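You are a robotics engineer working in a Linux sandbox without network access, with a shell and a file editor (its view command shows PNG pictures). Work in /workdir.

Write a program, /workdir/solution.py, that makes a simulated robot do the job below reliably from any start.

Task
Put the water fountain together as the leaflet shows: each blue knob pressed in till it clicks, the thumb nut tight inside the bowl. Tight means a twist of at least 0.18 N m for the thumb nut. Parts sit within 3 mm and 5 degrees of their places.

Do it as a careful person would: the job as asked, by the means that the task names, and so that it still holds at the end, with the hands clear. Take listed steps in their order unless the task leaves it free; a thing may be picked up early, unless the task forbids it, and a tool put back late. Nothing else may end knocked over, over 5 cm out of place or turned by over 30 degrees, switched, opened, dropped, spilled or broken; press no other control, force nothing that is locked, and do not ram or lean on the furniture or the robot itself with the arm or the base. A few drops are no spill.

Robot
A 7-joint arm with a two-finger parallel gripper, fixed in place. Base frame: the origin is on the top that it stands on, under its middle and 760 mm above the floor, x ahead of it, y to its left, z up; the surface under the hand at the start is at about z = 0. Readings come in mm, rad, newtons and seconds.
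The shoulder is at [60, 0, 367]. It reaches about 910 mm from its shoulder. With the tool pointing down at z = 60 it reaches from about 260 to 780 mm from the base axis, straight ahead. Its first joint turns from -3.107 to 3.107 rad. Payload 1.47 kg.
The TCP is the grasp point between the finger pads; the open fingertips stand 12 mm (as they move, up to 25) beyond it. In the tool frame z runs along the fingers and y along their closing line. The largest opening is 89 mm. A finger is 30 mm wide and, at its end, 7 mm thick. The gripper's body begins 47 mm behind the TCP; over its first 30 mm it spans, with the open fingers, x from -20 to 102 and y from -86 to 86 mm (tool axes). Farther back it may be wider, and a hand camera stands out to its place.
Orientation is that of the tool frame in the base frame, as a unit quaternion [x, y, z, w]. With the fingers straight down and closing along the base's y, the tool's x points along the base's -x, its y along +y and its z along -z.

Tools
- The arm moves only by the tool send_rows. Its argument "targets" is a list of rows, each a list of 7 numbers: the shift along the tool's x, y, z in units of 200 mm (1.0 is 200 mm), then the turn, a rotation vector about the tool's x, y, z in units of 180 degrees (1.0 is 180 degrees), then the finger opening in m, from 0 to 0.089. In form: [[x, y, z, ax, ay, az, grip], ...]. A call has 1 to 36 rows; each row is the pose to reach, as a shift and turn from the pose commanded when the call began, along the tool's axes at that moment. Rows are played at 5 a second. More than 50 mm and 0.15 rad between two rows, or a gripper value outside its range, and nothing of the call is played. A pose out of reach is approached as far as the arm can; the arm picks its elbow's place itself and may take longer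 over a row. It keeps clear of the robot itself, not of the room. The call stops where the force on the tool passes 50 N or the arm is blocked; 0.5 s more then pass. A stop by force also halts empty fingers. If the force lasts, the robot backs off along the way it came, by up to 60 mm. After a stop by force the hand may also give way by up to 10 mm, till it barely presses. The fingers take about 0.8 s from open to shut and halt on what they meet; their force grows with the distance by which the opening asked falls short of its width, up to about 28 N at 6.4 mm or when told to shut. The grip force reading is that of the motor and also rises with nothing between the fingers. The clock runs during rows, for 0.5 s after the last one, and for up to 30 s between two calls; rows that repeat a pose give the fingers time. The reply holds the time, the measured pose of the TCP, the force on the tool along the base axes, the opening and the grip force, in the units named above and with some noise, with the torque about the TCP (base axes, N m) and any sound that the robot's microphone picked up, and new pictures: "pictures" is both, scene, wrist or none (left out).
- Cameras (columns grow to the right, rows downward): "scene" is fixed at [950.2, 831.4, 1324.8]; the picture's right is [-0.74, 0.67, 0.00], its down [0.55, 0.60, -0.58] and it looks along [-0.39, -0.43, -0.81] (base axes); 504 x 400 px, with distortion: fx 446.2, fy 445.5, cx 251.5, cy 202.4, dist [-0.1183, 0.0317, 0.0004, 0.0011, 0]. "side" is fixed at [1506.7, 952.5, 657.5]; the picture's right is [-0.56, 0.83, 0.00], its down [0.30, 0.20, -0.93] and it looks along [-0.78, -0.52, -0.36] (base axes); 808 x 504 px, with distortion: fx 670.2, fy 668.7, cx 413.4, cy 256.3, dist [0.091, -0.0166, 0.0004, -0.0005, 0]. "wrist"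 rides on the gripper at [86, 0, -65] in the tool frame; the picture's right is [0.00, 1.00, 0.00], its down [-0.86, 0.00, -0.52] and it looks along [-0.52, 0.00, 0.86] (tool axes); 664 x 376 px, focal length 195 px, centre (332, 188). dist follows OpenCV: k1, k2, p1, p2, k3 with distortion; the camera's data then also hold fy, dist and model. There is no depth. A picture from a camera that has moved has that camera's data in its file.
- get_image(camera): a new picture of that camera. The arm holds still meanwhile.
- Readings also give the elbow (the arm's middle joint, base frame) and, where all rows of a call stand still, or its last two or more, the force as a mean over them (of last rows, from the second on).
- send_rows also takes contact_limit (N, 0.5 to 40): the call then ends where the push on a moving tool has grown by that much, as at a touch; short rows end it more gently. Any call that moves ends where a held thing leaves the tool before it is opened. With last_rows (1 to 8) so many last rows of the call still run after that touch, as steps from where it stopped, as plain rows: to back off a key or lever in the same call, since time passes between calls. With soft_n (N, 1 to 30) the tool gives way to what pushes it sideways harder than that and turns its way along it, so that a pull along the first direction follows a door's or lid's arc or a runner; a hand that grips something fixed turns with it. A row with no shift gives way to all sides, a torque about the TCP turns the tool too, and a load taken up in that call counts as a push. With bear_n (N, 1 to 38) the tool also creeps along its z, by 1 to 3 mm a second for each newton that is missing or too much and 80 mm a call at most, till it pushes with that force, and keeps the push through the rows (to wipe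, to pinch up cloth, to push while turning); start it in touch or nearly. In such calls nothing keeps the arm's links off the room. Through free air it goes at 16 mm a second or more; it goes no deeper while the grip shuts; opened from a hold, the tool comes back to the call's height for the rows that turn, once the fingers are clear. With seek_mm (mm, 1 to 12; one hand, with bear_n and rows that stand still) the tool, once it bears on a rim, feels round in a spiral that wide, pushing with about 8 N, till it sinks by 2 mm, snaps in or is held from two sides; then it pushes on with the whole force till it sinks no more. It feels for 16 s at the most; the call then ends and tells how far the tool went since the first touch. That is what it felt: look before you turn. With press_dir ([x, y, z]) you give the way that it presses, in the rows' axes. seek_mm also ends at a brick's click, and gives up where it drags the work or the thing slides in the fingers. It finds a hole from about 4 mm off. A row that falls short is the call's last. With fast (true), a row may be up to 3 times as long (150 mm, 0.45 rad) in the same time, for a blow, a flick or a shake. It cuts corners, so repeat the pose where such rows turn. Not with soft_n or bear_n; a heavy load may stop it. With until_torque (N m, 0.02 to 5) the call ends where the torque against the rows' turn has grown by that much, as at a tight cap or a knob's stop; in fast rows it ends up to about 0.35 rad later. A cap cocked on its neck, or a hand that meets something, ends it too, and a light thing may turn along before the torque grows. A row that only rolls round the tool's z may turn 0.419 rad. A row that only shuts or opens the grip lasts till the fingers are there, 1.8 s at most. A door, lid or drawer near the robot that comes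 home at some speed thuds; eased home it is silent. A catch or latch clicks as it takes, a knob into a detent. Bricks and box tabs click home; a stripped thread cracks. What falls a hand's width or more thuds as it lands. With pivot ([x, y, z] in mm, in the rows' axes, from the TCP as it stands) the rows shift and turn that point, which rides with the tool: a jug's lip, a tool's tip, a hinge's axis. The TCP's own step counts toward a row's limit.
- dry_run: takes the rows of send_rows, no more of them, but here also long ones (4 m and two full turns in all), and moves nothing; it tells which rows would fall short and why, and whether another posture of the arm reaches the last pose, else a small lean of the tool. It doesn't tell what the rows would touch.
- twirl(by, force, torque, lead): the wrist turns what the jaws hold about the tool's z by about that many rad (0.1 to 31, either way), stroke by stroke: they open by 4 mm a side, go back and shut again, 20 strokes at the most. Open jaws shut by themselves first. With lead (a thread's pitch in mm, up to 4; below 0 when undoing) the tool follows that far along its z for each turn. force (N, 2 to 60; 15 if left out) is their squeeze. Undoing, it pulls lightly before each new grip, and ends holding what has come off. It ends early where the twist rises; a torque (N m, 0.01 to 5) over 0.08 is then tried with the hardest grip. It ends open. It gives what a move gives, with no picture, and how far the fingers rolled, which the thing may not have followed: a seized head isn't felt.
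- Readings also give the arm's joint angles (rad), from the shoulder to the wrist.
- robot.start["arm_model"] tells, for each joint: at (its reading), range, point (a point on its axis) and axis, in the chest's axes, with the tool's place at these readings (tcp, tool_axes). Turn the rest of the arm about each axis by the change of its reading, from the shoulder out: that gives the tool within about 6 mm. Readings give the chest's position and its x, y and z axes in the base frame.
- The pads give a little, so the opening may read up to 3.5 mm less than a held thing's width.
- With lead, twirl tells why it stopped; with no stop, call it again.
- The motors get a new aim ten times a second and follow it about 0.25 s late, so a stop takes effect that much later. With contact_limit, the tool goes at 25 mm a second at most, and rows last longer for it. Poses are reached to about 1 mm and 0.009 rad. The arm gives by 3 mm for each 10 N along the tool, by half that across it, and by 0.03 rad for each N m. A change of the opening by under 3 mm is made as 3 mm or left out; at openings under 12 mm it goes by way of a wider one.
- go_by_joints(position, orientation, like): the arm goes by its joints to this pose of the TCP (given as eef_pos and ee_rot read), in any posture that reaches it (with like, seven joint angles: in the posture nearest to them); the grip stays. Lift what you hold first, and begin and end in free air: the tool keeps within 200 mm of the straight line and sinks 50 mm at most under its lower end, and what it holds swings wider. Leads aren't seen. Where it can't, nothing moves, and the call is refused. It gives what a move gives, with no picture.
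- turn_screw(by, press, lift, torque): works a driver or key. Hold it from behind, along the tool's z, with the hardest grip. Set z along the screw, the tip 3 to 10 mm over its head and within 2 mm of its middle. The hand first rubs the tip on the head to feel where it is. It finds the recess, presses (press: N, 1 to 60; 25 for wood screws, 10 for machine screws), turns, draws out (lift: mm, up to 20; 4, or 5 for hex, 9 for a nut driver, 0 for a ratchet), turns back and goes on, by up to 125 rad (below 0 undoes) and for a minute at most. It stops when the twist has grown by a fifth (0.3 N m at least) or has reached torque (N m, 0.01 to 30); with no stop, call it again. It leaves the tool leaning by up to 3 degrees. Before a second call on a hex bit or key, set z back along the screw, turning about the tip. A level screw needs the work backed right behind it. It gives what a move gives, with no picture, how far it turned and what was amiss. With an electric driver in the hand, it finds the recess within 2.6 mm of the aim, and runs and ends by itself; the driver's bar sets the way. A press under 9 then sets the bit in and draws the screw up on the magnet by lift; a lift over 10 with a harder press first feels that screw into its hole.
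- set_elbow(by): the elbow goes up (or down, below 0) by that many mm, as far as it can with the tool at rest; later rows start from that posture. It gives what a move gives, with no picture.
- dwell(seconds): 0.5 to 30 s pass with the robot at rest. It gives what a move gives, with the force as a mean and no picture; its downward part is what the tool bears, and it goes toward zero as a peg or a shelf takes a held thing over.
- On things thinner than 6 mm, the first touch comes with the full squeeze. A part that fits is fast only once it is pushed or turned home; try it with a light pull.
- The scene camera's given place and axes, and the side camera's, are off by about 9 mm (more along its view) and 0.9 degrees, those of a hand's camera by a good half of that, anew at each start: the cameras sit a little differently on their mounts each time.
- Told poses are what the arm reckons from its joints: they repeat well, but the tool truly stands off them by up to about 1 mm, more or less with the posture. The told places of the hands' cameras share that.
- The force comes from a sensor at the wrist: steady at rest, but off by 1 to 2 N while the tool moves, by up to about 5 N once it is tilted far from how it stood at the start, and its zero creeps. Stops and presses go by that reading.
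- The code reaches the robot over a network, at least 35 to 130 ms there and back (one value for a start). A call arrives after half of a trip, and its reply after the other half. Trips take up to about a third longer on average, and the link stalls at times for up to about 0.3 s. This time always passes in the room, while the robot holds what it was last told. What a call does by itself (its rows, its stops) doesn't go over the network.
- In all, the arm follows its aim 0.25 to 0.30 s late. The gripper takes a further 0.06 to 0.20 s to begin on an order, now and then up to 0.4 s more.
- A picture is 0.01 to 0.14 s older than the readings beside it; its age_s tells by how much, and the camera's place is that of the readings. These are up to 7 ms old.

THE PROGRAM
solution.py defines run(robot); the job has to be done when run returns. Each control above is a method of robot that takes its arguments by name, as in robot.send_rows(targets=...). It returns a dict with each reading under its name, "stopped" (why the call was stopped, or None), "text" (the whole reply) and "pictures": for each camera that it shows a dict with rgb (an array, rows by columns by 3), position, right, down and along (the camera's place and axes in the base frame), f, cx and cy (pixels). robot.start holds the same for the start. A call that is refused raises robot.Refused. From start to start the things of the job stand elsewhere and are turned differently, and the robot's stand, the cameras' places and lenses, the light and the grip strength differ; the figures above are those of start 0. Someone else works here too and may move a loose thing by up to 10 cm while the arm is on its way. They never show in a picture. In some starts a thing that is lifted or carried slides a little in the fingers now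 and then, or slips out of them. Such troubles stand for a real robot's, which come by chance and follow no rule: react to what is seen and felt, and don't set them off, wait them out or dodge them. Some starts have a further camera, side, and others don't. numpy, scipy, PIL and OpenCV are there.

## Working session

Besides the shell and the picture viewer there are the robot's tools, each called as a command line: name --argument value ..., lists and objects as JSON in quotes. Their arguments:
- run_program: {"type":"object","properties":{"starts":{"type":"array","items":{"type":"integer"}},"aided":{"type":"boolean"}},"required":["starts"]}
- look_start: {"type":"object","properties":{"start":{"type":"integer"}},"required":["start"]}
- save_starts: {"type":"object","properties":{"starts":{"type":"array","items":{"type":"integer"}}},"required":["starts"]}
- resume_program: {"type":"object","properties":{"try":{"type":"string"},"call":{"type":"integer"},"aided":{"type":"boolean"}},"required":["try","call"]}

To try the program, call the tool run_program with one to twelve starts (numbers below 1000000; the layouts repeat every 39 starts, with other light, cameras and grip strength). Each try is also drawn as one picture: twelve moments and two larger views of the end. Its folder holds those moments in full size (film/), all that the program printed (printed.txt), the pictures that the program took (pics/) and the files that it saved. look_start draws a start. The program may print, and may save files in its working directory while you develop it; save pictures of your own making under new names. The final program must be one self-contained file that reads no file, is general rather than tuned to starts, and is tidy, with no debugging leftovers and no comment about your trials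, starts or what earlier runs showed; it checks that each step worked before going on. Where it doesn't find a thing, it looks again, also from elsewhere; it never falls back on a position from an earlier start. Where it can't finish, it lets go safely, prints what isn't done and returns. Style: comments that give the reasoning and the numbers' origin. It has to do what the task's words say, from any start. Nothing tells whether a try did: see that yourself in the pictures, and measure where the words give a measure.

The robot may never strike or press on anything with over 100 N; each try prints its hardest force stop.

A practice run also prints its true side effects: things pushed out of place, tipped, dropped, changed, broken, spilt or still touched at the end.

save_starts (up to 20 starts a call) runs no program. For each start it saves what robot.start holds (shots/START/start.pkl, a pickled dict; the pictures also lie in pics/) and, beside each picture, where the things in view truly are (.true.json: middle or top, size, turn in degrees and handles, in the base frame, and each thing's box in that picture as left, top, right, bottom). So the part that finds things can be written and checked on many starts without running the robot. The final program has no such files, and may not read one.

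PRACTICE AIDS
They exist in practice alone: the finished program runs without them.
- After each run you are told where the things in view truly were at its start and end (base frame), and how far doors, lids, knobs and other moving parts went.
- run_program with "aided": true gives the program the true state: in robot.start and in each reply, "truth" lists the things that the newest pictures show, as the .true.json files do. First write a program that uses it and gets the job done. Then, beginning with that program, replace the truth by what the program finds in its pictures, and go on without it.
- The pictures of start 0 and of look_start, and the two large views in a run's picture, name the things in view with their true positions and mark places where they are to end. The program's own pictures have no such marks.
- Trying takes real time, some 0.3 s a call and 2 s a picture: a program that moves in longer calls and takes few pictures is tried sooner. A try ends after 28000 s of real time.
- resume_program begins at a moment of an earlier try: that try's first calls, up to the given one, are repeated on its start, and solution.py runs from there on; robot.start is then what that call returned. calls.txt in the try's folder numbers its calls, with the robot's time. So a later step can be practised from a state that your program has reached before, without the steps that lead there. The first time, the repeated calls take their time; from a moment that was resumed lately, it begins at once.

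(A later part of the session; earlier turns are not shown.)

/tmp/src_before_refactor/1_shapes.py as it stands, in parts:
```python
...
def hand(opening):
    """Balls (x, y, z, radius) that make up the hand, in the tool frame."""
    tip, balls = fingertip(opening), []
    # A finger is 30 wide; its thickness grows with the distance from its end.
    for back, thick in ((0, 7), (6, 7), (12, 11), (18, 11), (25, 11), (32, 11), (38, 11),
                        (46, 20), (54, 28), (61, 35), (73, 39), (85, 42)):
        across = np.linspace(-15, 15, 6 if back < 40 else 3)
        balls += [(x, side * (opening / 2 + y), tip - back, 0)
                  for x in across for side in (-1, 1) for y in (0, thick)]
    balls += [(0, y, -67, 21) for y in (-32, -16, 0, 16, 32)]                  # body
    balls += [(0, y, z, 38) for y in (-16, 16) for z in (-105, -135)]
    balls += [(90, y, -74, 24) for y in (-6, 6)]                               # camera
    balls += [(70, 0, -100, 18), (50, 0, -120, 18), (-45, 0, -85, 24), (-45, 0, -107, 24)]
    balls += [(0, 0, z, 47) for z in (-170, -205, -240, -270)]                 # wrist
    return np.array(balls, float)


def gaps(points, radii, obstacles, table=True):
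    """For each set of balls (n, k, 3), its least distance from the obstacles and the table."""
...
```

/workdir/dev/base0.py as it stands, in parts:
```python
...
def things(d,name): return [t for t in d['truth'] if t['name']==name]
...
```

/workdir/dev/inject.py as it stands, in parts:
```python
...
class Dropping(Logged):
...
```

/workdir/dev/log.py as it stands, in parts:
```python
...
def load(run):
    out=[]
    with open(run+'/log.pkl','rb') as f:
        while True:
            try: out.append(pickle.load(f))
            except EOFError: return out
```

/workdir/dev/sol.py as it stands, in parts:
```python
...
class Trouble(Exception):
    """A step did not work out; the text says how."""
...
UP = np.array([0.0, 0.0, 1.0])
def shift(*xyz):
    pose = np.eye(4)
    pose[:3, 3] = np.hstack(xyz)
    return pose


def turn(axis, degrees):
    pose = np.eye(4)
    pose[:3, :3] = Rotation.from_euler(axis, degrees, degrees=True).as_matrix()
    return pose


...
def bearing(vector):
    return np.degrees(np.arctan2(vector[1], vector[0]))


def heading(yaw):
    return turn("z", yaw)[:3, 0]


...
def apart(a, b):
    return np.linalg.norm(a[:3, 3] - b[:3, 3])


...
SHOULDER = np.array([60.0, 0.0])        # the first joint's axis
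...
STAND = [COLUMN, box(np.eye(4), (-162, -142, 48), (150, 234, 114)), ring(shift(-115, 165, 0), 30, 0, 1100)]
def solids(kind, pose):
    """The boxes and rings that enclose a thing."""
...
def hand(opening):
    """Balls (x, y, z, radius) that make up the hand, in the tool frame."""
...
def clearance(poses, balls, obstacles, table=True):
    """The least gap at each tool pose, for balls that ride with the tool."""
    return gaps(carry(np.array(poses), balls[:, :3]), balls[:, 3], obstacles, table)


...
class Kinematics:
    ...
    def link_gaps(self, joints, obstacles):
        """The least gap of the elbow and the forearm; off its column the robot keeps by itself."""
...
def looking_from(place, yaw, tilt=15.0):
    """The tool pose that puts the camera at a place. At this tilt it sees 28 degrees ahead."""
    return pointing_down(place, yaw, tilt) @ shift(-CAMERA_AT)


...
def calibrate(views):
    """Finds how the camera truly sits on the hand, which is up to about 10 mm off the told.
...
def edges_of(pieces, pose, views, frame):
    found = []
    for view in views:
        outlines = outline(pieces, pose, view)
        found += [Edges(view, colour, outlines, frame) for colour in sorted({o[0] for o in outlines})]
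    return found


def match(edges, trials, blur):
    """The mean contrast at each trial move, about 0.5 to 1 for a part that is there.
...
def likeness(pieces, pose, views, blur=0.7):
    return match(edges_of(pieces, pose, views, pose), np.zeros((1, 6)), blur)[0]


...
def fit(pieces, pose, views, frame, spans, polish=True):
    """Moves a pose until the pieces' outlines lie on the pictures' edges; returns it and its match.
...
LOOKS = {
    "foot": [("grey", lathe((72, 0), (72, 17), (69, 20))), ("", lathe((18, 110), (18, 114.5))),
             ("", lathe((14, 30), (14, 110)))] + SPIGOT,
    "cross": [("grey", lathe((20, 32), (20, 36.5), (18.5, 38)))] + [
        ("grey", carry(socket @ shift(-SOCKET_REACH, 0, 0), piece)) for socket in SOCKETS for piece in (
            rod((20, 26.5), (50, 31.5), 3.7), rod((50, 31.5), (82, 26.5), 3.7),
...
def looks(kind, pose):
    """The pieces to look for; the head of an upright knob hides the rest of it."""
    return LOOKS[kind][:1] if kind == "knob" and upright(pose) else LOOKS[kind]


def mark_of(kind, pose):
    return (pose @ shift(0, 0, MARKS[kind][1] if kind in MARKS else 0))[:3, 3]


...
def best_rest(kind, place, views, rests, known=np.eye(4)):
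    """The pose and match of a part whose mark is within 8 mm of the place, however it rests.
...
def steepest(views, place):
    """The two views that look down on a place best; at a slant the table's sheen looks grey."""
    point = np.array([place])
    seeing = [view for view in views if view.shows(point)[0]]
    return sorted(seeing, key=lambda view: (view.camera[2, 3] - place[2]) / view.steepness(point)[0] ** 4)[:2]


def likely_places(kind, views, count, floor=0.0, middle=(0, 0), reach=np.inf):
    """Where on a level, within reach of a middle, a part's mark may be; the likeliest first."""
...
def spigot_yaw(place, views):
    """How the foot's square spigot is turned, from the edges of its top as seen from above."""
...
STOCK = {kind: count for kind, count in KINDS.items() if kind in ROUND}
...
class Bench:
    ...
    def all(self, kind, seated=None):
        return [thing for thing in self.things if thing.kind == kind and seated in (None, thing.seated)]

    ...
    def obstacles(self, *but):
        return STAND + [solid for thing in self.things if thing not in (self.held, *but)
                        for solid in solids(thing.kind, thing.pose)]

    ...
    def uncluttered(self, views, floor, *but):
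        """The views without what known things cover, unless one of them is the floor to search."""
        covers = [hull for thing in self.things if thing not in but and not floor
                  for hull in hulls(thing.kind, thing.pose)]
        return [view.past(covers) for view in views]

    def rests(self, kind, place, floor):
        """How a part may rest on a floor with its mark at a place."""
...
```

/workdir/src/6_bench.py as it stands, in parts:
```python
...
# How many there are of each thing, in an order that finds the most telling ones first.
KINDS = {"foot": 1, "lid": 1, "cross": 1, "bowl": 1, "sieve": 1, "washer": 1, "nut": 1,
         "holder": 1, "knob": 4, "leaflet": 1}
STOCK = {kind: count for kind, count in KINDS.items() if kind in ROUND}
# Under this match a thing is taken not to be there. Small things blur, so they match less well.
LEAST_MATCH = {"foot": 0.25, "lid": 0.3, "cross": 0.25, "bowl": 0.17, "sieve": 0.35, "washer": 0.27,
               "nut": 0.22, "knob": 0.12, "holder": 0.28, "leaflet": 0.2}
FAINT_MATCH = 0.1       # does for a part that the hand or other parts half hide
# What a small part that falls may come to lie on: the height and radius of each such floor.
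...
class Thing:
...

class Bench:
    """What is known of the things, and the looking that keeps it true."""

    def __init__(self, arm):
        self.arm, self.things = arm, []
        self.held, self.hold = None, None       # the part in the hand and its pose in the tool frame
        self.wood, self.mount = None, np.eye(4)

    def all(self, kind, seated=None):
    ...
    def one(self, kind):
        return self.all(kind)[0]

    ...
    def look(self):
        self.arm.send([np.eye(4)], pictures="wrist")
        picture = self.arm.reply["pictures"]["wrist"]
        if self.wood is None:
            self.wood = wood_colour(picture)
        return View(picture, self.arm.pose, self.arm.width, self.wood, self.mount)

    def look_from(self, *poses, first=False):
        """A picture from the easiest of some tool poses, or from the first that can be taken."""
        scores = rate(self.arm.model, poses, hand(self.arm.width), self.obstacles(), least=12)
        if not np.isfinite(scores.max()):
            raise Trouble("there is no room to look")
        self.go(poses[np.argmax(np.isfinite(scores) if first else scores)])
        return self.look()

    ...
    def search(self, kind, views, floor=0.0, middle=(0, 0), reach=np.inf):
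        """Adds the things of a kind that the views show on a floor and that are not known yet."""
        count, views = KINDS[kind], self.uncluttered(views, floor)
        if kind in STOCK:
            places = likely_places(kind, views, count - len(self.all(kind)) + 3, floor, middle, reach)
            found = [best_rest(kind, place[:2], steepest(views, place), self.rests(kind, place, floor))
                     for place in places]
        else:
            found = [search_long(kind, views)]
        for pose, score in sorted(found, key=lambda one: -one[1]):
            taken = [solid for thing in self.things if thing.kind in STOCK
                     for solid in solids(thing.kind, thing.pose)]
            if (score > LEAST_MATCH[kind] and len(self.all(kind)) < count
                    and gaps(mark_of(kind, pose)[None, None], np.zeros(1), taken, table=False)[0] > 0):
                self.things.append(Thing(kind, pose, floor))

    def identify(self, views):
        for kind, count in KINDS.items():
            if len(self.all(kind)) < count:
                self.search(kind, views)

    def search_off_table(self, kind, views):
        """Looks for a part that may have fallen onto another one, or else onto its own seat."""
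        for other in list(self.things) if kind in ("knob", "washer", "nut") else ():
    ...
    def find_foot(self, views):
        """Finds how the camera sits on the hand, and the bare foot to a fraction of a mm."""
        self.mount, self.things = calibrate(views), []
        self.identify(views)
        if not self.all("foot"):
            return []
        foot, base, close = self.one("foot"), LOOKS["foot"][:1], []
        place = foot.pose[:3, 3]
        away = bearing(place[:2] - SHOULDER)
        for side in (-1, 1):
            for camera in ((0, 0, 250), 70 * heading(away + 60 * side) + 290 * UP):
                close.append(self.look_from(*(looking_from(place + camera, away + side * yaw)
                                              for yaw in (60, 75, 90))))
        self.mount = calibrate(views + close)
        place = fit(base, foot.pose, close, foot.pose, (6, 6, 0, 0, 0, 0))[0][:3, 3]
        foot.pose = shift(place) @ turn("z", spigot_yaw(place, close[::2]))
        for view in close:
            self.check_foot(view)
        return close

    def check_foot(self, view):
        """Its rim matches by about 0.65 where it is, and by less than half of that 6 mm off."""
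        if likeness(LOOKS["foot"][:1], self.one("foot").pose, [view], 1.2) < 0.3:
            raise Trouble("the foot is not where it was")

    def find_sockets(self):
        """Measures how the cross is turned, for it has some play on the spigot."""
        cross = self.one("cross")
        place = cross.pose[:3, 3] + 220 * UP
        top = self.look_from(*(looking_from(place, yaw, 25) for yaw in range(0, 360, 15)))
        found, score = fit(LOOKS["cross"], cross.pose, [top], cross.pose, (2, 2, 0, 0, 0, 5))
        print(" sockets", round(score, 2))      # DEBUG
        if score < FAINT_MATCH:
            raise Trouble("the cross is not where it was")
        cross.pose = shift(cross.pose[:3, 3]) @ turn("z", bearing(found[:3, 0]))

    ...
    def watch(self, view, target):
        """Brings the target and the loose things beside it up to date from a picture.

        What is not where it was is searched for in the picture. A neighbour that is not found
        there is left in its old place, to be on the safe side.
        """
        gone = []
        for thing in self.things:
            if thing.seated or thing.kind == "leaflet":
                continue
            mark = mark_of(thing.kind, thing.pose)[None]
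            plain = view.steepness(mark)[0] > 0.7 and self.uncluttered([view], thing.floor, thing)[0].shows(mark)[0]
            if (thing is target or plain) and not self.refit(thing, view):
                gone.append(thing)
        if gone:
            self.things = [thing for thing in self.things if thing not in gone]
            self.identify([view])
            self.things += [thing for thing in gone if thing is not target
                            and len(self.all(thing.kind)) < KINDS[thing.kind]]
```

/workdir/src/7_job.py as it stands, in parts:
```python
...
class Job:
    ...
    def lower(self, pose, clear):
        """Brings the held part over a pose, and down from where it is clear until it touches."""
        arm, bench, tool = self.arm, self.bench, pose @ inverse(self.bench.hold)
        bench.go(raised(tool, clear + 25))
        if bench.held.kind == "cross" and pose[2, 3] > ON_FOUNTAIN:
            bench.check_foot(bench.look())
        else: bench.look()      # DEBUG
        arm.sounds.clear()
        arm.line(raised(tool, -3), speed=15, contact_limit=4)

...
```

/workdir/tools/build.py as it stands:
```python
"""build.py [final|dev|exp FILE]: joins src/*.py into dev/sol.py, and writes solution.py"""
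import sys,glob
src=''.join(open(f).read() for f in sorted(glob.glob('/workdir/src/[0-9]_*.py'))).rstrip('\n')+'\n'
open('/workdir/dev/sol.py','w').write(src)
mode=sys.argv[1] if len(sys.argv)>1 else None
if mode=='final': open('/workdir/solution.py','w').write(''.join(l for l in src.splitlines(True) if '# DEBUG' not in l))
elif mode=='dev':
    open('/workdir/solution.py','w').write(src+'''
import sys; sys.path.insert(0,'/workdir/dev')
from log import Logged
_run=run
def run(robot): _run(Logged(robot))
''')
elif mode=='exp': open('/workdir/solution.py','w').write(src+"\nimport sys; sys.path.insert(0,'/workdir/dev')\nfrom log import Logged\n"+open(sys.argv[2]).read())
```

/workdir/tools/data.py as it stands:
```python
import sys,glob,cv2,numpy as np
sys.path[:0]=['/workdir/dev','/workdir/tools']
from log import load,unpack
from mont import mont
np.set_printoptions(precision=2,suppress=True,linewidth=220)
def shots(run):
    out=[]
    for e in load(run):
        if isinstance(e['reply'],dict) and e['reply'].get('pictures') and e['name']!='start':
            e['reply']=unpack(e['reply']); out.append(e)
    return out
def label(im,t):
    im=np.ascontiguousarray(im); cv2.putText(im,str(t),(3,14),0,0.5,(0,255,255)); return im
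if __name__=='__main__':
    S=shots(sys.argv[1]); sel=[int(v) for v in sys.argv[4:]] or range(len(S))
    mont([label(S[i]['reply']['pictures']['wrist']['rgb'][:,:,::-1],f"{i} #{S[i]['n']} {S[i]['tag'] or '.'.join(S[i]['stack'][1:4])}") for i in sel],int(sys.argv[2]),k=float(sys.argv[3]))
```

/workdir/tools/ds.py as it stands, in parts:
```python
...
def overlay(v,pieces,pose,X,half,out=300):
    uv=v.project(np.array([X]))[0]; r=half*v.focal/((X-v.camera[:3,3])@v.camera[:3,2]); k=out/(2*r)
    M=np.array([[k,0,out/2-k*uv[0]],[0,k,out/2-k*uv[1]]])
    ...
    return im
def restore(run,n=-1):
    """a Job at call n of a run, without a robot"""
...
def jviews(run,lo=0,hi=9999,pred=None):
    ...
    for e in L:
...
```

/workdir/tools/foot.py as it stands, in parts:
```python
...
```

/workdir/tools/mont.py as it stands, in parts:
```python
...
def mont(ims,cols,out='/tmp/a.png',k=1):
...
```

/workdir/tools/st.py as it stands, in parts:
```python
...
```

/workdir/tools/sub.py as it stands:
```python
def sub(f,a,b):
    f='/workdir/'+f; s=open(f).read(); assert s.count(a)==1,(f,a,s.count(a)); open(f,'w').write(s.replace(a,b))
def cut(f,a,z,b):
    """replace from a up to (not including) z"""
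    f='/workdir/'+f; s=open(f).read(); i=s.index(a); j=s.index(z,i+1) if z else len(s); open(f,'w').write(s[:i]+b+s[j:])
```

```bash
cd /workdir && R=runs/020_start119; python tools/st.py $R 157 | grep knob; python tools/st.py $R 181 | grep knob; python - <<'EOF'
import sys; sys.path.insert(0,'/workdir/tools')
from ds import *
run='runs/020_start119'
L={e['n']:e for e in load(run) if isinstance(e['reply'],dict)}
for n in (159,160,335): print(L[n]['reply']['text'][:900]); print()
J=restore(run,335); B=J.bench; T=J.arm.pose; print(T.round(2))
for t in B.things: print(t.kind,t.pose[:3,3].round(),t.seated,clearance([T],hand(34.3),solids(t.kind,t.pose),False).round(1))
print('stand',[clearance([T],hand(34.3),[s],False).round(1) for s in STAND], J.arm.joints, J.arm.model.link_gaps(J.arm.joints,B.obstacles()))
V=jviews(run,157,157)+jviews(run,333,333)
cv2.imwrite('/tmp/a.png',np.vstack([v.rgb[:,:,::-1] for v in V]))
EOF
```

```text
  knob [382. 591.  11.] ly -12 ([382.0, 591.0, 12.0], -15.0, 90)
  knob [296. 345.  11.] ly 45 ([296.0, 346.0, 12.0], 47.0, 90)
  knob [298. 298.  11.] ly -175 ([297.0, 298.0, 12.0], -175.0, 90)
  knob [329. 579.  11.] ly 19 ([329.0, 579.0, 12.0], 14.0, 90)
  knob [383. 590.  11.] ly -14 ([382.0, 591.0, 12.0], -15.0, 90)
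  knob [371. 673.  11.] ly 43 ([370.0, 674.0, 12.0], 132.0, 90)
  knob [298. 298.  11.] ly -178 ([297.0, 298.0, 12.0], -175.0, 90)
  knob [296. 346.  11.] ly 38 ([296.0, 346.0, 12.0], 47.0, 90)
t: 285.2
eef_pos: [312.7, 573.6, 29.6]
ee_rot: [0.983, 0.151, 0.103, -0.017]
contact_force: [0.3, 0.5, -0.3]
moment: [-0.07, 0.02, -0.01]
width: 34.3
finger_force: 0.0
joint angles: [1.244, 0.915, -0.068, 1.635, -0.241, 0.471, 1.11]
elbow: [147.9, 249.0, 504.0]
joints allow a turn about the tool's z of: [2.618, -4.538]
chest position: [-0.0, 0.3, 367.0]
chest axes: [[1.0, 0.0, 0.0], [0.0, 1.0, 0.0], [0.0, 0.0, 1.0]]

t: 286.6
eef_pos: [312.7, 573.6, 29.6]
ee_rot: [0.983, 0.151, 0.104, -0.018]
contact_force: [0.2, 0.6, -0.1]
mean force: [0.24, 0.54, -0.26]
moment: [-0.08, 0.02, -0.02]
width: 0.0
finger_force: 22.7
joint angles: [1.244, 0.915, -0.068, 1.635, -0.241, 0.471, 1.11]
elbow: [147.9, 249.0, 504.0]
joints allow a turn about the tool's z of: [2.618, -4.538]
chest position: [-0.0, 0.3, 367.0]
chest axes: [[1.0, 0.0, 0.0], [0.0, 1.0, 0.0], [0.0, 0.0, 1.0]]

t: 573.3
eef_pos: [321.8, 27.0, 114.9]
ee_rot: [0.488, 0.872, 0.019, -0.029]
contact_force: [-0.7, -0.1, 1.0]
moment: [-0.06, -0.16, -0.07]
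width: 34.3
finger_force: 0.1
joint angles: [0.157, -0.134, -0.072, 2.953, 0.159, 0.354, -2.183]
elbow: [73.0, -1.8, 664.0]
joints allow a turn about the tool's z of: [5.411, -0.873]
chest position: [-0.0, 0.3, 367.0]
chest axes: [[1.0, 0.0, 0.0], [0.0, 1.0, 0.0], [0.0, 0.0, 1.0]]
stopped in row 2: the force on the tool changed by as much as was asked; the commanded pose now lies on the row's line, as far along as the tool got
Traceback (most recent call last):
  File "<stdin>", line 6, in <module>
  File "/workdir/tools/ds.py", line 46, in restore
    J=Job(R); J.arm.read(e['reply']); B=J.bench; st=e['state']; B.mount,B.wood,B.hold=st['mount'],st['wood'],st['hold']
  File "/workdir/dev/sol.py", line 1212, in __init__
    self.bench, self.mishaps = Bench(self.arm), (Trouble, robot.Refused)
                                                          ^^^^^^^^^^^^^
AttributeError: type object 'R' has no attribute 'Refused'
```

View /tmp/a.png

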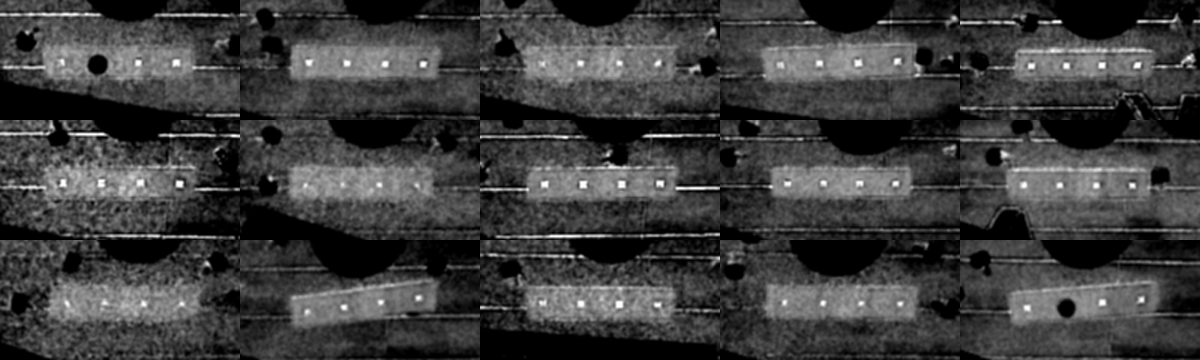

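```bash
cd /workdir && sed -i 's/    class R: start=L\[0\]\[.reply.\]/    class R: start=L[0]["reply"]; Refused=KeyError/' tools/ds.py && python - <<'EOF'
import sys; sys.path.insert(0,'/workdir/tools')
from ds import *
run='runs/020_start119'
J=restore(run,335); B=J.bench; T=J.arm.pose; print(T.round(2))
for t in B.things: print(t.kind,t.pose[:3,3].round(),t.seated,clearance([T],hand(34.3),solids(t.kind,t.pose),False).round(1))
print('stand',[clearance([T],hand(34.3),[s],False).round(1) for s in STAND], J.arm.joints, J.arm.model.link_gaps(J.arm.joints,B.obstacles()))
V=jviews(run,157,157)+jviews(run,333,333)
cv2.imwrite('/tmp/a.png',np.vstack([v.rgb[:,:,::-1] for v in V]))
L={e['n']:e for e in load(run) if isinstance(e['reply'],dict)}
print(L[335]['kw'])
EOF
```

```text
[[ -0.52   0.85  -0.03 321.8 ]
 [  0.85   0.52   0.06  27.  ]
 [  0.07   0.    -1.   114.9 ]
 [  0.     0.     0.     1.  ]]
foot [382. 151.   0.] True [79.3]
leaflet [177. 613.   0.] False [inf]
cross [382. 151.  99.] True [18.1]
lid [424. 323.   0.] False [inf]
bowl [ 245. -180.    0.] False [128.7]
sieve [385. 475.   0.] False [inf]
washer [ 383. -336.    0.] False [inf]
nut [ 212. -375.   17.] False [inf]
holder [260. 490.   0.] False [inf]
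knob [376. 243. 125.] True [inf]
knob [305.  53.  11.] False [69.2]
knob [387.  59. 125.] True [7.2]
knob [290. 145. 125.] True [24.3]
stand [array([125.6]), array([122.5]), array([339.2])] [ 0.16 -0.13 -0.07  2.95  0.16  0.35 -2.18] [136.2]
{'targets': [[-0.008138255271148153, 1.1397105481592006e-13, 0.11638247253024261, 1.3752016463613453e-19, -1.756220240304118e-18, 1.6881103639335108e-17, 0.035], [-0.016276510542296306, 2.285105438204482e-13, 0.23276494506048528, -2.482081568818771e-19, 4.524982884899909e-19, 4.958002450038768e-17, 0.035], [-0.024414765813444463, 3.4276581573067234e-13, 0.34914741759072804, -1.384108897582699e-19, -1.756220240304118e-18, 6.776901012062584e-17, 0.035]], 'contact_limit': 6}
```

View /tmp/a.png

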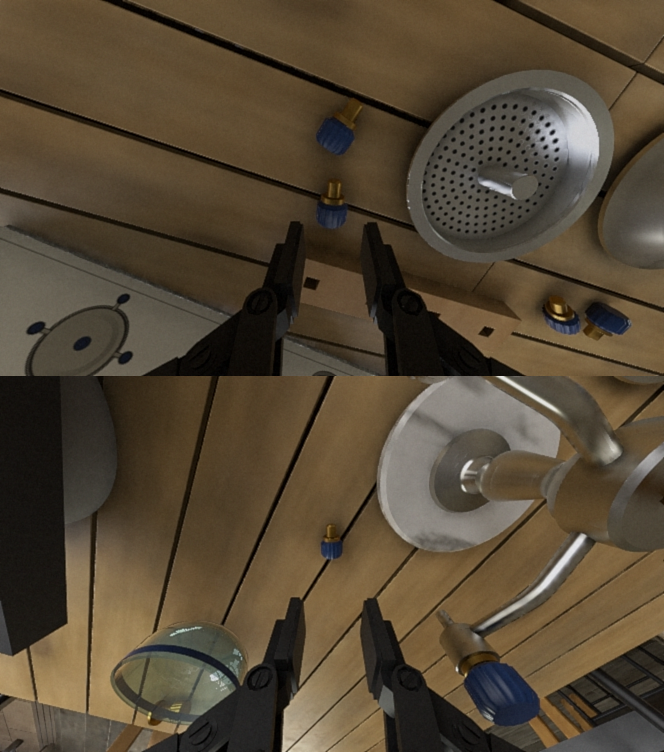

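```bash
cd /workdir && python - <<'EOF'
import sys; sys.path.insert(0,'/workdir/tools')
from sub import *
sub('src/1_shapes.py','(46, 20), (54, 28), (61, 35), (73, 39), (85, 42)):','(46, 22), (54, 33), (61, 42), (73, 45), (85, 45)):')
EOF
cat > /tmp/t21.py <<'EOF'
import sys; sys.path.insert(0,'/workdir/tools')
from ds import *
runs=sorted(glob.glob('/workdir/runs/01[89]_*')+glob.glob('/workdir/runs/020_*'))[int(sys.argv[1])::2]
def parts(kind,pose,V):
    E=edges_of(looks(kind,pose),pose,V,pose); out=[]
    for c in sorted({e.colour for e in E}): out.append(match([e for e in E if e.colour==c],np.zeros((1,6)),.7)[0])
    return '/'.join(f'{100*x:.0f}' for x in out)
for run in runs:
    V=jviews(run,0,60,pred=lambda e:'tour' in e['stack'])[:6]
    n=[e['n'] for e in load(run) if 'take' in e['stack']][0]
    B=restore(run,n).bench; out=[]
    for kind in STOCK:
        U=B.uncluttered(V,0)
        F=[best_rest(kind,p[:2],steepest(U,p),B.rests(kind,p,0))+(p,) for p in likely_places(kind,U,4)]
        taken=[s for t in B.things if t.kind in STOCK for s in solids(t.kind,t.pose)]
        F=[f for f in F if gaps(mark_of(kind,f[0])[None,None],np.zeros(1),taken,table=False)[0]>0]
        T=[]
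        for t in B.all(kind):
            W=steepest(B.uncluttered(V,0,t),mark_of(kind,t.pose)); T.append((likeness(looks(kind,t.pose),t.pose,W),parts(kind,t.pose,W)))
        s=f'{kind[:2]} {min(T)[1]}'
        if F:
            f=max(F,key=lambda f:f[1]); s+=f' x{parts(kind,f[0],steepest(U,f[2]))}'
        out.append(s)
    print(run[-7:],' | '.join(out),flush=True)
EOF
python tools/build.py; (python /tmp/t21.py 0 > /tmp/o0 2>&1 & python /tmp/t21.py 1 > /tmp/o1 2>&1; wait; cat /tmp/o0 /tmp/o1)
```

```text
tart100 fo 57/75 x8 | li 63/53 | cr 59 x11 | bo 53 x12 | si 78 x15 | wa 75/76 x9/44 | nu 73 x14 | kn 39/38
tart102 fo 44/67 x18 | li 68/61 | cr 63 x9 | bo 34 x10 | si 70 x19 | wa 67/69 x3/35 | nu 46 x23 | kn 35/25
tart104 fo 45/61 x20 | li 62/59 | cr 61 x8 | bo 54 x20 | si 67 x15 | wa 73/71 x12/34 | nu 48 | kn 20/38
tart106 fo 51/66 x15 | li 62/61 | cr 63 x9 | bo 57 x15 | si 72 x21 | wa 77/72 x14/35 | nu 76 | kn 28/27
tart100 fo 60/76 x7 | li 62/53 | cr 57 x10 | bo 53 x11 | si 79 x12 | wa 75/75 x7/41 | nu 73 x15 | kn 39/40
tart104 fo 43/63 x19 | li 63/60 | cr 62 x8 | bo 54 x20 | si 67 x15 | wa 73/71 x12/35 | nu 50 | kn 23/38
tart119 fo 50/66 x27 | li 65/52 | cr 60 x9 | bo 53 x25 | si 71 x16 | wa 75/69 x19/10 | nu 51 x11 | kn 37/26
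tart101 fo 43/69 x13 | li 63/60 | cr 60 x9 | bo 49 x14 | si 74 x28 | wa 71/74 x9/34 | nu 52 | kn 37/16
tart103 fo 42/65 x16 | li 56/54 | cr 64 x9 | bo 40 x15 | si 66 x18 | wa 73/71 x9/29 | nu 49 | kn 20/31
tart105 fo 52/67 x21 | li 63/52 | cr 51 x9 | bo 58 x23 | si 80 x17 | wa 71/75 x14/0 | nu 49 | kn 44/19
tart107 fo 37/54 x20 | li 51/49 | cr 56 x9 | bo 51 x26 | si 65 x17 | wa 71/61 x20/14 | nu 66 x15 | kn 22/19
tart103 fo 41/65 x16 | li 53/55 | cr 64 x9 | bo 39 x17 | si 67 x18 | wa 72/67 x8/30 | nu 49 | kn 21/31
tart107 fo 36/55 x17 | li 51/50 | cr 55 x9 | bo 51 x26 | si 65 x18 | wa 71/65 x22/15 | nu 65 x16 | kn 17/24
tart129 fo 57/74 x15 | li 61/63 | cr 60 x9 | bo 40 x12 | si 82 x17 | wa 67/77 x11/37 | nu 41 x17 | kn 28/44
```

```bash
cd /workdir && cat > /tmp/t22.py <<'EOF'
import sys; sys.path.insert(0,'/workdir/tools')
from ds import *
ims=[]
for run in ['018_start104','020_start119','018_start105','018_start107','018_start102','018_start101']:
    run='/workdir/runs/'+run
    V=jviews(run,0,60,pred=lambda e:'tour' in e['stack'])[:6]
    n=[e['n'] for e in load(run) if 'take' in e['stack']][0]
    B=restore(run,n).bench
    for kind in ('bowl','nut'):
        U=B.uncluttered(V,0)
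        F=[best_rest(kind,p[:2],steepest(U,p),B.rests(kind,p,0))+(p,) for p in likely_places(kind,U,4)]
        if F:
            f=max(F,key=lambda f:f[1]); v=steepest(U,f[2])[0]; print(run[-3:],kind,f[2],round(f[1],2))
            ims.append(label(overlay(v,looks(kind,f[0]),f[0],f[2],120 if kind=='bowl' else 60,220),f'{kind} {f[1]:.2f}'))
mont(ims,5)
EOF
python /tmp/t22.py
```

```text
104 bowl [ 565. -496.   70.] 0.2
119 bowl [ 565. -523.   70.] 0.25
119 nut [ 514.  -589.    15.5] 0.11
105 bowl [ 559. -484.   70.] 0.23
107 bowl [ 559. -508.   70.] 0.26
107 nut [292.  404.   15.5] 0.15
102 bowl [ 409. -586.   70.] 0.1
102 nut [241.  467.   15.5] 0.23
101 bowl [ 427. -559.   70.] 0.14
```

View /tmp/a.png

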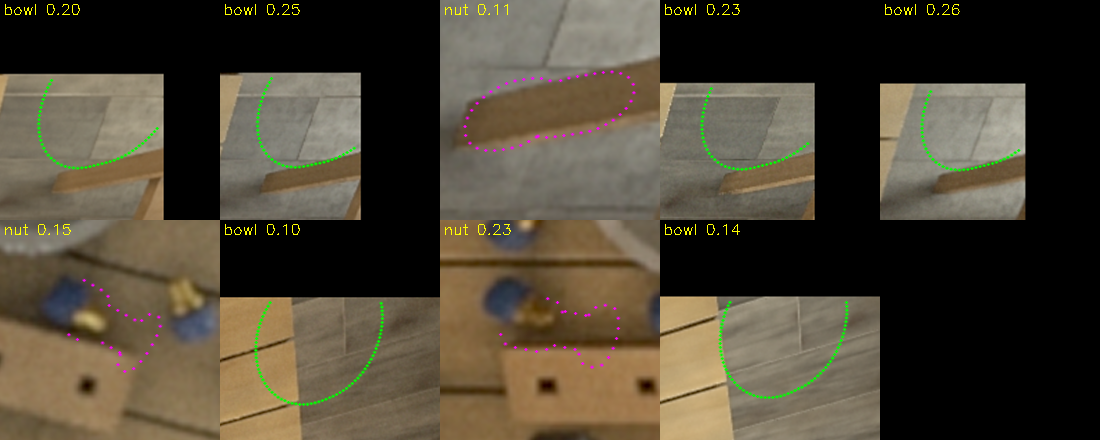

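```bash
cd /workdir && python - <<'EOF'
import sys; sys.path.insert(0,'/workdir/tools')
from sub import *
cut('src/6_bench.py','LEAST_MATCH = {','FAINT_MATCH','''LEAST_MATCH = {"foot": 0.32, "lid": 0.3, "cross": 0.25, "bowl": 0.22, "sieve": 0.4, "washer": 0.38,
               "nut": 0.25, "knob": 0.12, "holder": 0.28, "leaflet": 0.2}
''')
EOF
cat > /tmp/inj1.py <<'EOF'
from inject import Dropping
_run=run
def run(robot): _run(Dropping(robot,{'washer':'hover','bowl':'hover','sieve':'hover','lid':'hover'}))
EOF
python tools/build.py exp /tmp/inj1.py
```

```text
(no output)
```

run_program --starts '[130,137]' --aided true

```text
start 130: the program ran to its end; ended at 1607 s after 925 calls; force stops 0; side effects: none; picture: runs/021_start130/film.png
truly, at the start (base frame, mm): fountain foot middle [400.0, 90.0, 80.0], turned 90.0 degrees; tap cross middle [431.0, -126.0, 19.0], turned 129.0 degrees; cork washer middle [234.0, -339.0, 4.0], turned 75.0 degrees; glass bowl middle [245.0, -230.0, 38.0], turned 90.0 degrees; ice sieve middle [385.0, 425.0, 16.0], turned 90.0 degrees; domed lid middle [430.0, 262.0, 33.0], turned 90.0 degrees; tap knob middle [287.0, 613.0, 12.0], turned 13.0 degrees; tap knob middle [321.0, 219.0, 12.0], turned -25.0 degrees; tap knob middle [264.0, 449.0, 25.0], turned 95.0 degrees; tap knob middle [319.0, 567.0, 12.0], turned -159.0 degrees; thumb nut middle [381.0, -326.0, 16.0], turned 89.0 degrees; knob holder middle [267.0, 422.0, 10.0], turned -175.0 degrees
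truly, at the end (base frame, mm): fountain foot middle [401.0, 91.0, 80.0], turned 90.0 degrees; tap cross middle [401.0, 90.0, 119.0], turned 180.0 degrees; cork washer middle [401.0, 90.0, 142.0], turned -151.0 degrees; glass bowl middle [371.0, 122.0, 175.0], turned -135.0 degrees; ice sieve middle [385.0, 425.0, 16.0], turned 90.0 degrees; domed lid middle [430.0, 262.0, 33.0], turned 90.0 degrees; tap knob middle [400.0, 183.0, 139.0], turned 23.0 degrees; tap knob middle [308.0, 92.0, 140.0], turned 70.0 degrees; tap knob middle [492.0, 91.0, 147.0], turned 50.0 degrees; tap knob middle [399.0, -1.0, 147.0], turned -45.0 degrees; thumb nut middle [381.0, -326.0, 16.0], turned 89.0 degrees; knob holder middle [267.0, 421.0, 10.0], turned -175.0 degrees; leaflet middle [55.0, 541.0, 133.0], turned 69.0 degrees
 near cross [0.69 0.53]
 over cross 17.0 18.8 0.35
 over cross -0.1 0.3 0.31
 released 2.1 0.37
 sockets 0.34
 near knob [0.36 0.28]
 over knob 5.0 -0.9 0.28
 over knob -2.4 -1.0 0.08
 snap 26
 sockets 0.34
 near knob [0.49 0.49]
 over knob 4.4 4.3 0.13
 over knob -3.0 -3.1 0.1
 snap 22
 sockets 0.32
 near knob [0.59 0.56]
 over knob -1.9 -1.8 0.08
 snap 26
 sockets 0.31
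 near knob [0.53 0.51]
 over knob -2.3 -1.6 0.08
 snap 18
 near washer [0.68 0.68]
INJECT washer hover [401.  89. 222.]
With the washer: a part slipped out of the fingers.
 near washer [0.57 0.51]
 over washer -1.4 -0.8 0.48
 released -1.1 0.46
 near bowl [0.6  0.57]
INJECT bowl hover [370. 144. 277.]
With the bowl: a part slipped out of the fingers.
 replan bowl
 replan bowl
 replan bowl
 replan bowl
 replan bowl
 replan bowl
 replan bowl
 replan bowl
 replan bowl
 replan bowl
 replan bowl
Not done: the bowl, nut, sieve, lid still to go on.

start 137: the program ran to its end; ended at 1846 s after 1108 calls; force stops 0; side effects: none; picture: runs/021_start137/film.png
truly, at the start (base frame, mm): fountain foot middle [328.0, 104.0, 80.0], turned 86.0 degrees; tap cross middle [392.0, -107.0, 19.0], turned 145.0 degrees; cork washer middle [370.0, -437.0, 4.0], turned 33.0 degrees; glass bowl middle [193.0, -199.0, 38.0], turned 90.0 degrees; ice sieve middle [335.0, 425.0, 16.0], turned 90.0 degrees; domed lid middle [380.0, 262.0, 33.0], turned 90.0 degrees; tap knob middle [235.0, 271.0, 12.0], turned 155.0 degrees; tap knob middle [284.0, 262.0, 12.0], turned -65.0 degrees; tap knob middle [332.0, 524.0, 12.0], turned -86.0 degrees; tap knob middle [259.0, 570.0, 12.0], turned 123.0 degrees; thumb nut middle [265.0, -321.0, 16.0], turned 88.0 degrees
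truly, at the end (base frame, mm): fountain foot middle [402.0, 92.0, 80.0], turned 85.0 degrees; tap cross middle [403.0, 92.0, 119.0], turned 175.0 degrees; cork washer middle [402.0, 91.0, 142.0], turned 128.0 degrees; glass bowl middle [374.0, 125.0, 175.0], turned -121.0 degrees; ice sieve middle [335.0, 425.0, 16.0], turned 90.0 degrees; domed lid middle [380.0, 262.0, 33.0], turned 90.0 degrees; tap knob middle [493.0, 86.0, 148.0], turned -22.0 degrees; tap knob middle [310.0, 100.0, 139.0], turned 69.0 degrees; tap knob middle [394.0, 1.0, 148.0], turned -34.0 degrees; tap knob middle [409.0, 185.0, 139.0], turned 25.0 degrees; thumb nut middle [265.0, -321.0, 16.0], turned 88.0 degrees; knob holder middle [210.0, 440.0, 10.0], turned 180.0 degrees; leaflet middle [4.0, 554.0, 133.0], turned 73.0 degrees
With the cross: the foot is not where it was.
 near cross [0.67 0.53]
 over cross 17.4 18.9 0.38
 over cross 0.1 1.4 0.38
 released 1.8 0.36
 sockets 0.33
 near knob [0.52 0.49]
 over knob -2.9 -2.5 0.08
 snap 26
 sockets 0.34
 near knob [0.48 0.51]
 over knob -2.3 -3.0 0.12
 snap 14
 sockets 0.32
 near knob [0.45 0.48]
 sockets 0.32
 near knob [0.53 0.58]
 over knob -3.0 -3.7 0.1
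 snap 14
 sockets 0.31
 near knob [0.42 0.42]
 over knob -1.9 -2.9 0.09
 snap 18
 near washer [0.69 0.73]
INJECT washer hover [401.  92. 223.]
With the washer: a part slipped out of the fingers.
 replan washer
 replan washer
 replan washer
 replan washer
 near washer [0.62 0.52]
 over washer -1.6 -1.0 0.46
 released 0.5 0.42
 near bowl [0.54 0.52]
INJECT bowl hover [374. 148. 276.]
With the bowl: a part slipped out of the fingers.
 replan bowl
 replan bowl
With the bowl: the fingers cannot get at the bowl.
 replan bowl
 replan bowl
 replan bowl
 replan bowl
 near bowl [0.27 0.08]
 replan bowl
 near bowl [0.28 0.09]
 replan bowl
 near bowl [0.27 0.11]
With the bowl: the fingers closed to 0 mm on the bowl.
 near bowl [0.28 0.09]
 replan bowl
Not done: the bowl, nut, sieve, lid still to go on.
```

```bash
cd /workdir && python tools/foot.py 'runs/021_*'; cat > tools/ph.py <<'EOF'
"""ph.py RUN from to: phases with positions"""
import sys; sys.path.insert(0,'/workdir/tools')
from ds import *
L=[e for e in load(sys.argv[1]) if isinstance(e['reply'],dict)]; last=None
for e in L:
    if not int(sys.argv[2])<=e['n']<=int(sys.argv[3]): continue
    k='.'.join(e['stack'][1:3])
    if k!=last or (e['reply'].get('pictures') and 'take' in k): print(e['n'],k,np.array(e['reply']['eef_pos']).round().astype(int),end=' | ')
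    last=k
EOF
python tools/ph.py runs/021_start137 0 620; echo; python tools/tr.py runs/021_start137 20 40 foot | cut -c1-200; python tools/ph.py runs/020_start129 140 175
```

```text
021_start130 117-119:arrived.look[0. 1. 0.] 119-133:look_from.look[1. 0. 0.]
021_start137 23-28:look_from.look[76. -8. -1.] 30-37:look_from.look[-2. -4.  0.]
0  [ 449 -114  291] | 1 survey.tour [474  68 403] | 24 survey.find_foot [518 249 199] | 40 let_go.jaws [362 110 205] | 41 let_go.line [362 111 310] | 42 survey.tour [382 187 323] | 63 survey.find_foot [537 233 196] | 78 step.take [410  -9 179] | 81 step.take [ 389 -107  153] | 84 step.take [ 389 -106   84] | 88 step.line [ 389 -106  154] | 89 step.bring [499 -12 175] | 93 step.fasten [402  92 165] | 101 step.find_sockets [390  68 226] | 104 step.take [434 284 208] | 107 step.take [270 551 136] | 110 step.take [272 550  66] | 114 step.line [272 550 137] | 115 step.bring [351 426 139] | 119 step.fasten [428 193 161] | 129 step.find_sockets [429 176 213] | 134 step.take [430 114 236] | 141 step.take [327 542 136] | 144 step.take [329 544  66] | 148 step.line [330 544 136] | 149 step.bring [329 544 225] | 157 step.fasten [410 -11 159] | 164 step.find_sockets [409 -10 234] | 171 step.take [310 168 196] | 175 step.take [232 271 136] | 178 step.take [232 270  66] | 182 step.line [231 270 136] | 183 step.lay_down [232 271 226] | 194 step.find_sockets [513 -80 171] | 199 step.take [418  30 221] | 206 step.take [ 556 -116  136] | 209 step.take [ 558 -118   66] | 213 step.line [ 559 -118  137] | 214 step.bring [ 558 -117  197] | 221 step.fasten [511  73 161] | 228 step.find_sockets [501  83 226] | 233 step.take [374  91 215] | 241 step.take [272 278 135] | 244 step.take [271 280  65] | 248 step.line [272 280 136] | 249 step.bring [272 280 256]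 | 257 step.fasten [316 118 160] | 265 step.take [316 117 280] | 270 step.take [ 368 -437  130] | 273 step.take [ 370 -435   60] | 277 step.line [ 369 -435  131] | 278 step.bring [ 484 -153  194] | 283 let_go.jaws [401  92 222] | 284 let_go.line [401  92 328] | 285 survey.tour [399 293 345] | 338 step.take [429 378 170] | 341 step.take [207 525 130] | 342 survey.tour [236 526 237] | 395 step.take [523 225 194] | 402 step.take [206 525 131] | 403 survey.tour [234 525 238] | 456 step.take [392 298 165] | 459 step.take [206 354 130] | 460 survey.tour [238 445 225] | 513 step.take [503 203 191] | 520 step.take [206 353 130] | 521 survey.tour [237 445 225] | 574 step.take [402  92 266] | 576 step.take [402  92 266] | 579 step.take [401  91 196] | 583 step.fasten [401  90 161] | 589 step.take [399 -15 216] | 594 step.take [ 234 -242  184] | 597 step.take [ 236 -242  115] | 601 step.line [ 236 -242  185] | 602 step.bring [ 236 -242  215] | 608 let_go.jaws [374 148 276] | 609 let_go.line [374 148 380] | 610 survey.tour [372 319 373] | 
20 30s go.travel.call  [623.   73.1 232.9] F [0.3 0.4 0.2] w 88.8  
21 32s go.travel.call  [597.  249.6 235.2] F [-0.7  0.5  0.6] w 88.8  
22 33s line.send.call  [597.3 249.7 205.2] F [-0.6  0.6  0.7] w 88.8  
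23 34s look.send.call  [597.1 249.4 205. ] F [-0.6  0.5  0.6] w 88.8  
24 43s go.travel.call  [517.5 249.3 198.6] F [-0.4  0.2  0.3] w 88.8  
25 44s go.travel.call  [439.9 233.5 190.7] F [0.3 0.3 0. ] w 88.8  
26 46s go.travel.call  [367.1 204.7 178.7] F [ 0.9  0.3 -0.3] w 88.8  
27 48s go.travel.call  [303.3 165.2 165.1] F [ 1.1  0.  -0.4] w 88.8  
28 48s look.send.call  [303.6 165.2 165. ] F [ 1.2  0.  -0.4] w 88.8  foot[76.6 -7.3 -0. ] t0 y-5.0
29 50s go.travel.call  [358.3 120.8 204.5] F [ 1.3  0.1 -0.6] w 88.8  
30 50s look.send.call  [358.  121.2 204.5] F [ 1.4  0.2 -0.4] w 88.8  foot[76.6 -7.3 -0. ] t0 y-5.0
31 52s go.travel.call  [407.9 130.4 194.2] F [ 0.6 -0.1 -0.1] w 88.8  
32 54s go.travel.call  [461.6 130.7 170.3] F [ 0.2 -0.2 -0.5] w 88.8  
33 56s go.travel.call  [513.5 123.  136.1] F [ 0.  -0.5 -0.1] w 88.8  
34 57s go.travel.call  [463.   87.5 155.7] F [-0.5 -0.4 -0.2] w 88.8  
35 59s go.travel.call  [408.   59.5 164.3] F [-0.7 -0.4  0.5] w 88.8  
36 60s go.travel.call  [350.7  41.8 164.6] F [-1.2 -0.5  0.4] w 88.8  
37 61s look.send.call  [351.4  41.8 164.8] F [-1.3 -0.5  0.4] w 88.8  foot[ 74.6 -11.3  -0. ] t0 y-5.0
38 62s go.travel.call  [362.  110.3 204.9] F [-1.4 -0.5  0.5] w 88.8  
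39 63s look.send.call  [361.9 110.3 204.8] F [-1.4 -0.5  0.5] w 88.8  foot[ 74.6 -11.3  -0. ] t0 y-5.0
40 67s jaws.send.call  [361.9 110.3 204.8] F [-1.4 -0.5  0.5] w 88.8  
140 step.fasten [393 103 149] | 145 step.find_sockets [388  76 226] | 148 step.take [423 112 219] | 155 step.take [288 594 136] | 158 step.take [288 592  66] | 162 step.line [288 594 136] | 163 step.bring [288 593 226] | 164 let_go.jaws [288 593 226] | 165 let_go.line [288 592 331] | 166 survey.tour [266 503 345] | 
```

```bash
cd /workdir && python - <<'EOF'
import sys; sys.path.insert(0,'/workdir/tools')
from sub import *
f='src/6_bench.py'
sub(f,'''"sieve": 1, "washer": 1, "nut": 1,
         "holder": 1, "knob": 4''','''"sieve": 1, "nut": 1, "holder": 1,
         "washer": 1, "knob": 4''')
sub(f,'''        self.arm, self.things = arm, []
''','''        self.arm, self.things, self.refuted = arm, [], []
''')
cut(f,'        for pose, score in sorted(found','    def identify','''        for pose, score in sorted(found, key=lambda one: -one[1]):
            if score > LEAST_MATCH[kind] and len(self.all(kind)) < count and self.credible(kind, pose, score):
                self.things.append(Thing(kind, pose, floor))

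    def credible(self, kind, pose, score):
        """A find lies inside no other thing, and has to match better where a close look saw none."""
        # The holder's place along its row of holes is too unsure to rule out a knob by it.
        taken = [solid for thing in self.things if thing.kind in STOCK or (thing.kind, kind) == ("holder", "washer")
                 for solid in solids(thing.kind, thing.pose)]
        doubts = sum(thing.kind == kind and apart(thing.pose, pose) < 20 for thing in self.refuted)
        return (score * 0.7 ** doubts > LEAST_MATCH[kind]
                and gaps(mark_of(kind, pose)[None, None], np.zeros(1), taken, table=False)[0] > 0)

''')
sub(f,'''        if gone:
            self.things = [thing''','''        if target in gone:
            self.refuted.append(target)
        if gone:
            self.things = [thing''')
cut(f,'        foot, base, close = self.one("foot")','    def find_sockets','''        # It may be moved meanwhile, so the hand keeps over its stud as if its place were unknown.
        foot, close = self.things.pop(0), []
        place = foot.pose[:3, 3]
        away = bearing(place[:2] - SHOULDER)
        for side in (-1, 1):
            for camera in ((0, 0, 268), 70 * heading(away + 60 * side) + 290 * UP):
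                close.append(self.look_from(*(looking_from(place + camera, away + side * yaw)
                                              for yaw in (60, 75, 90))))
        self.mount = calibrate(views + close)
        place = fit(LOOKS["foot"][:1], foot.pose, close, foot.pose, (6, 6, 0, 0, 0, 0))[0][:3, 3]
        foot.pose = shift(place) @ turn("z", spigot_yaw(place, close[::2]))
        for view in close:
            check_foot(foot, view)
        self.things.append(foot)
        return close

''')
sub(f,'''class Bench:''','''def check_foot(foot, view):
    """Its rim matches by about 0.65 where it is, and by less than half of that 6 mm off."""
    if likeness(LOOKS["foot"][:1], foot.pose, [view], 1.2) < 0.3:
        raise Trouble("the foot is not where it was")


class Bench:''')
sub('src/7_job.py','bench.check_foot(bench.look())','check_foot(bench.one("foot"), bench.look())')
sub('tools/build.py',"mode=sys.argv[1]","""src=src+'''
_print=print
def print(*a,**k):
    if not str(a[0]).startswith(' '): _print(*a,**k)
    with open('debug.txt','a') as f: _print(*a,file=f)
''' if sys.argv[1:] and sys.argv[1]!='final' else src
mode=sys.argv[1]""")
EOF
python tools/build.py dev; python - <<'EOF'
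import sys; sys.path.insert(0,'/workdir/tools')
from ds import *
T=looking_from((0,0,268),0); print(T[:3,3], clearance([T],hand(89),[]))
EOF
python tools/build.py dev
```

```text
[-66.25  -0.   182.96] [167.47]
```

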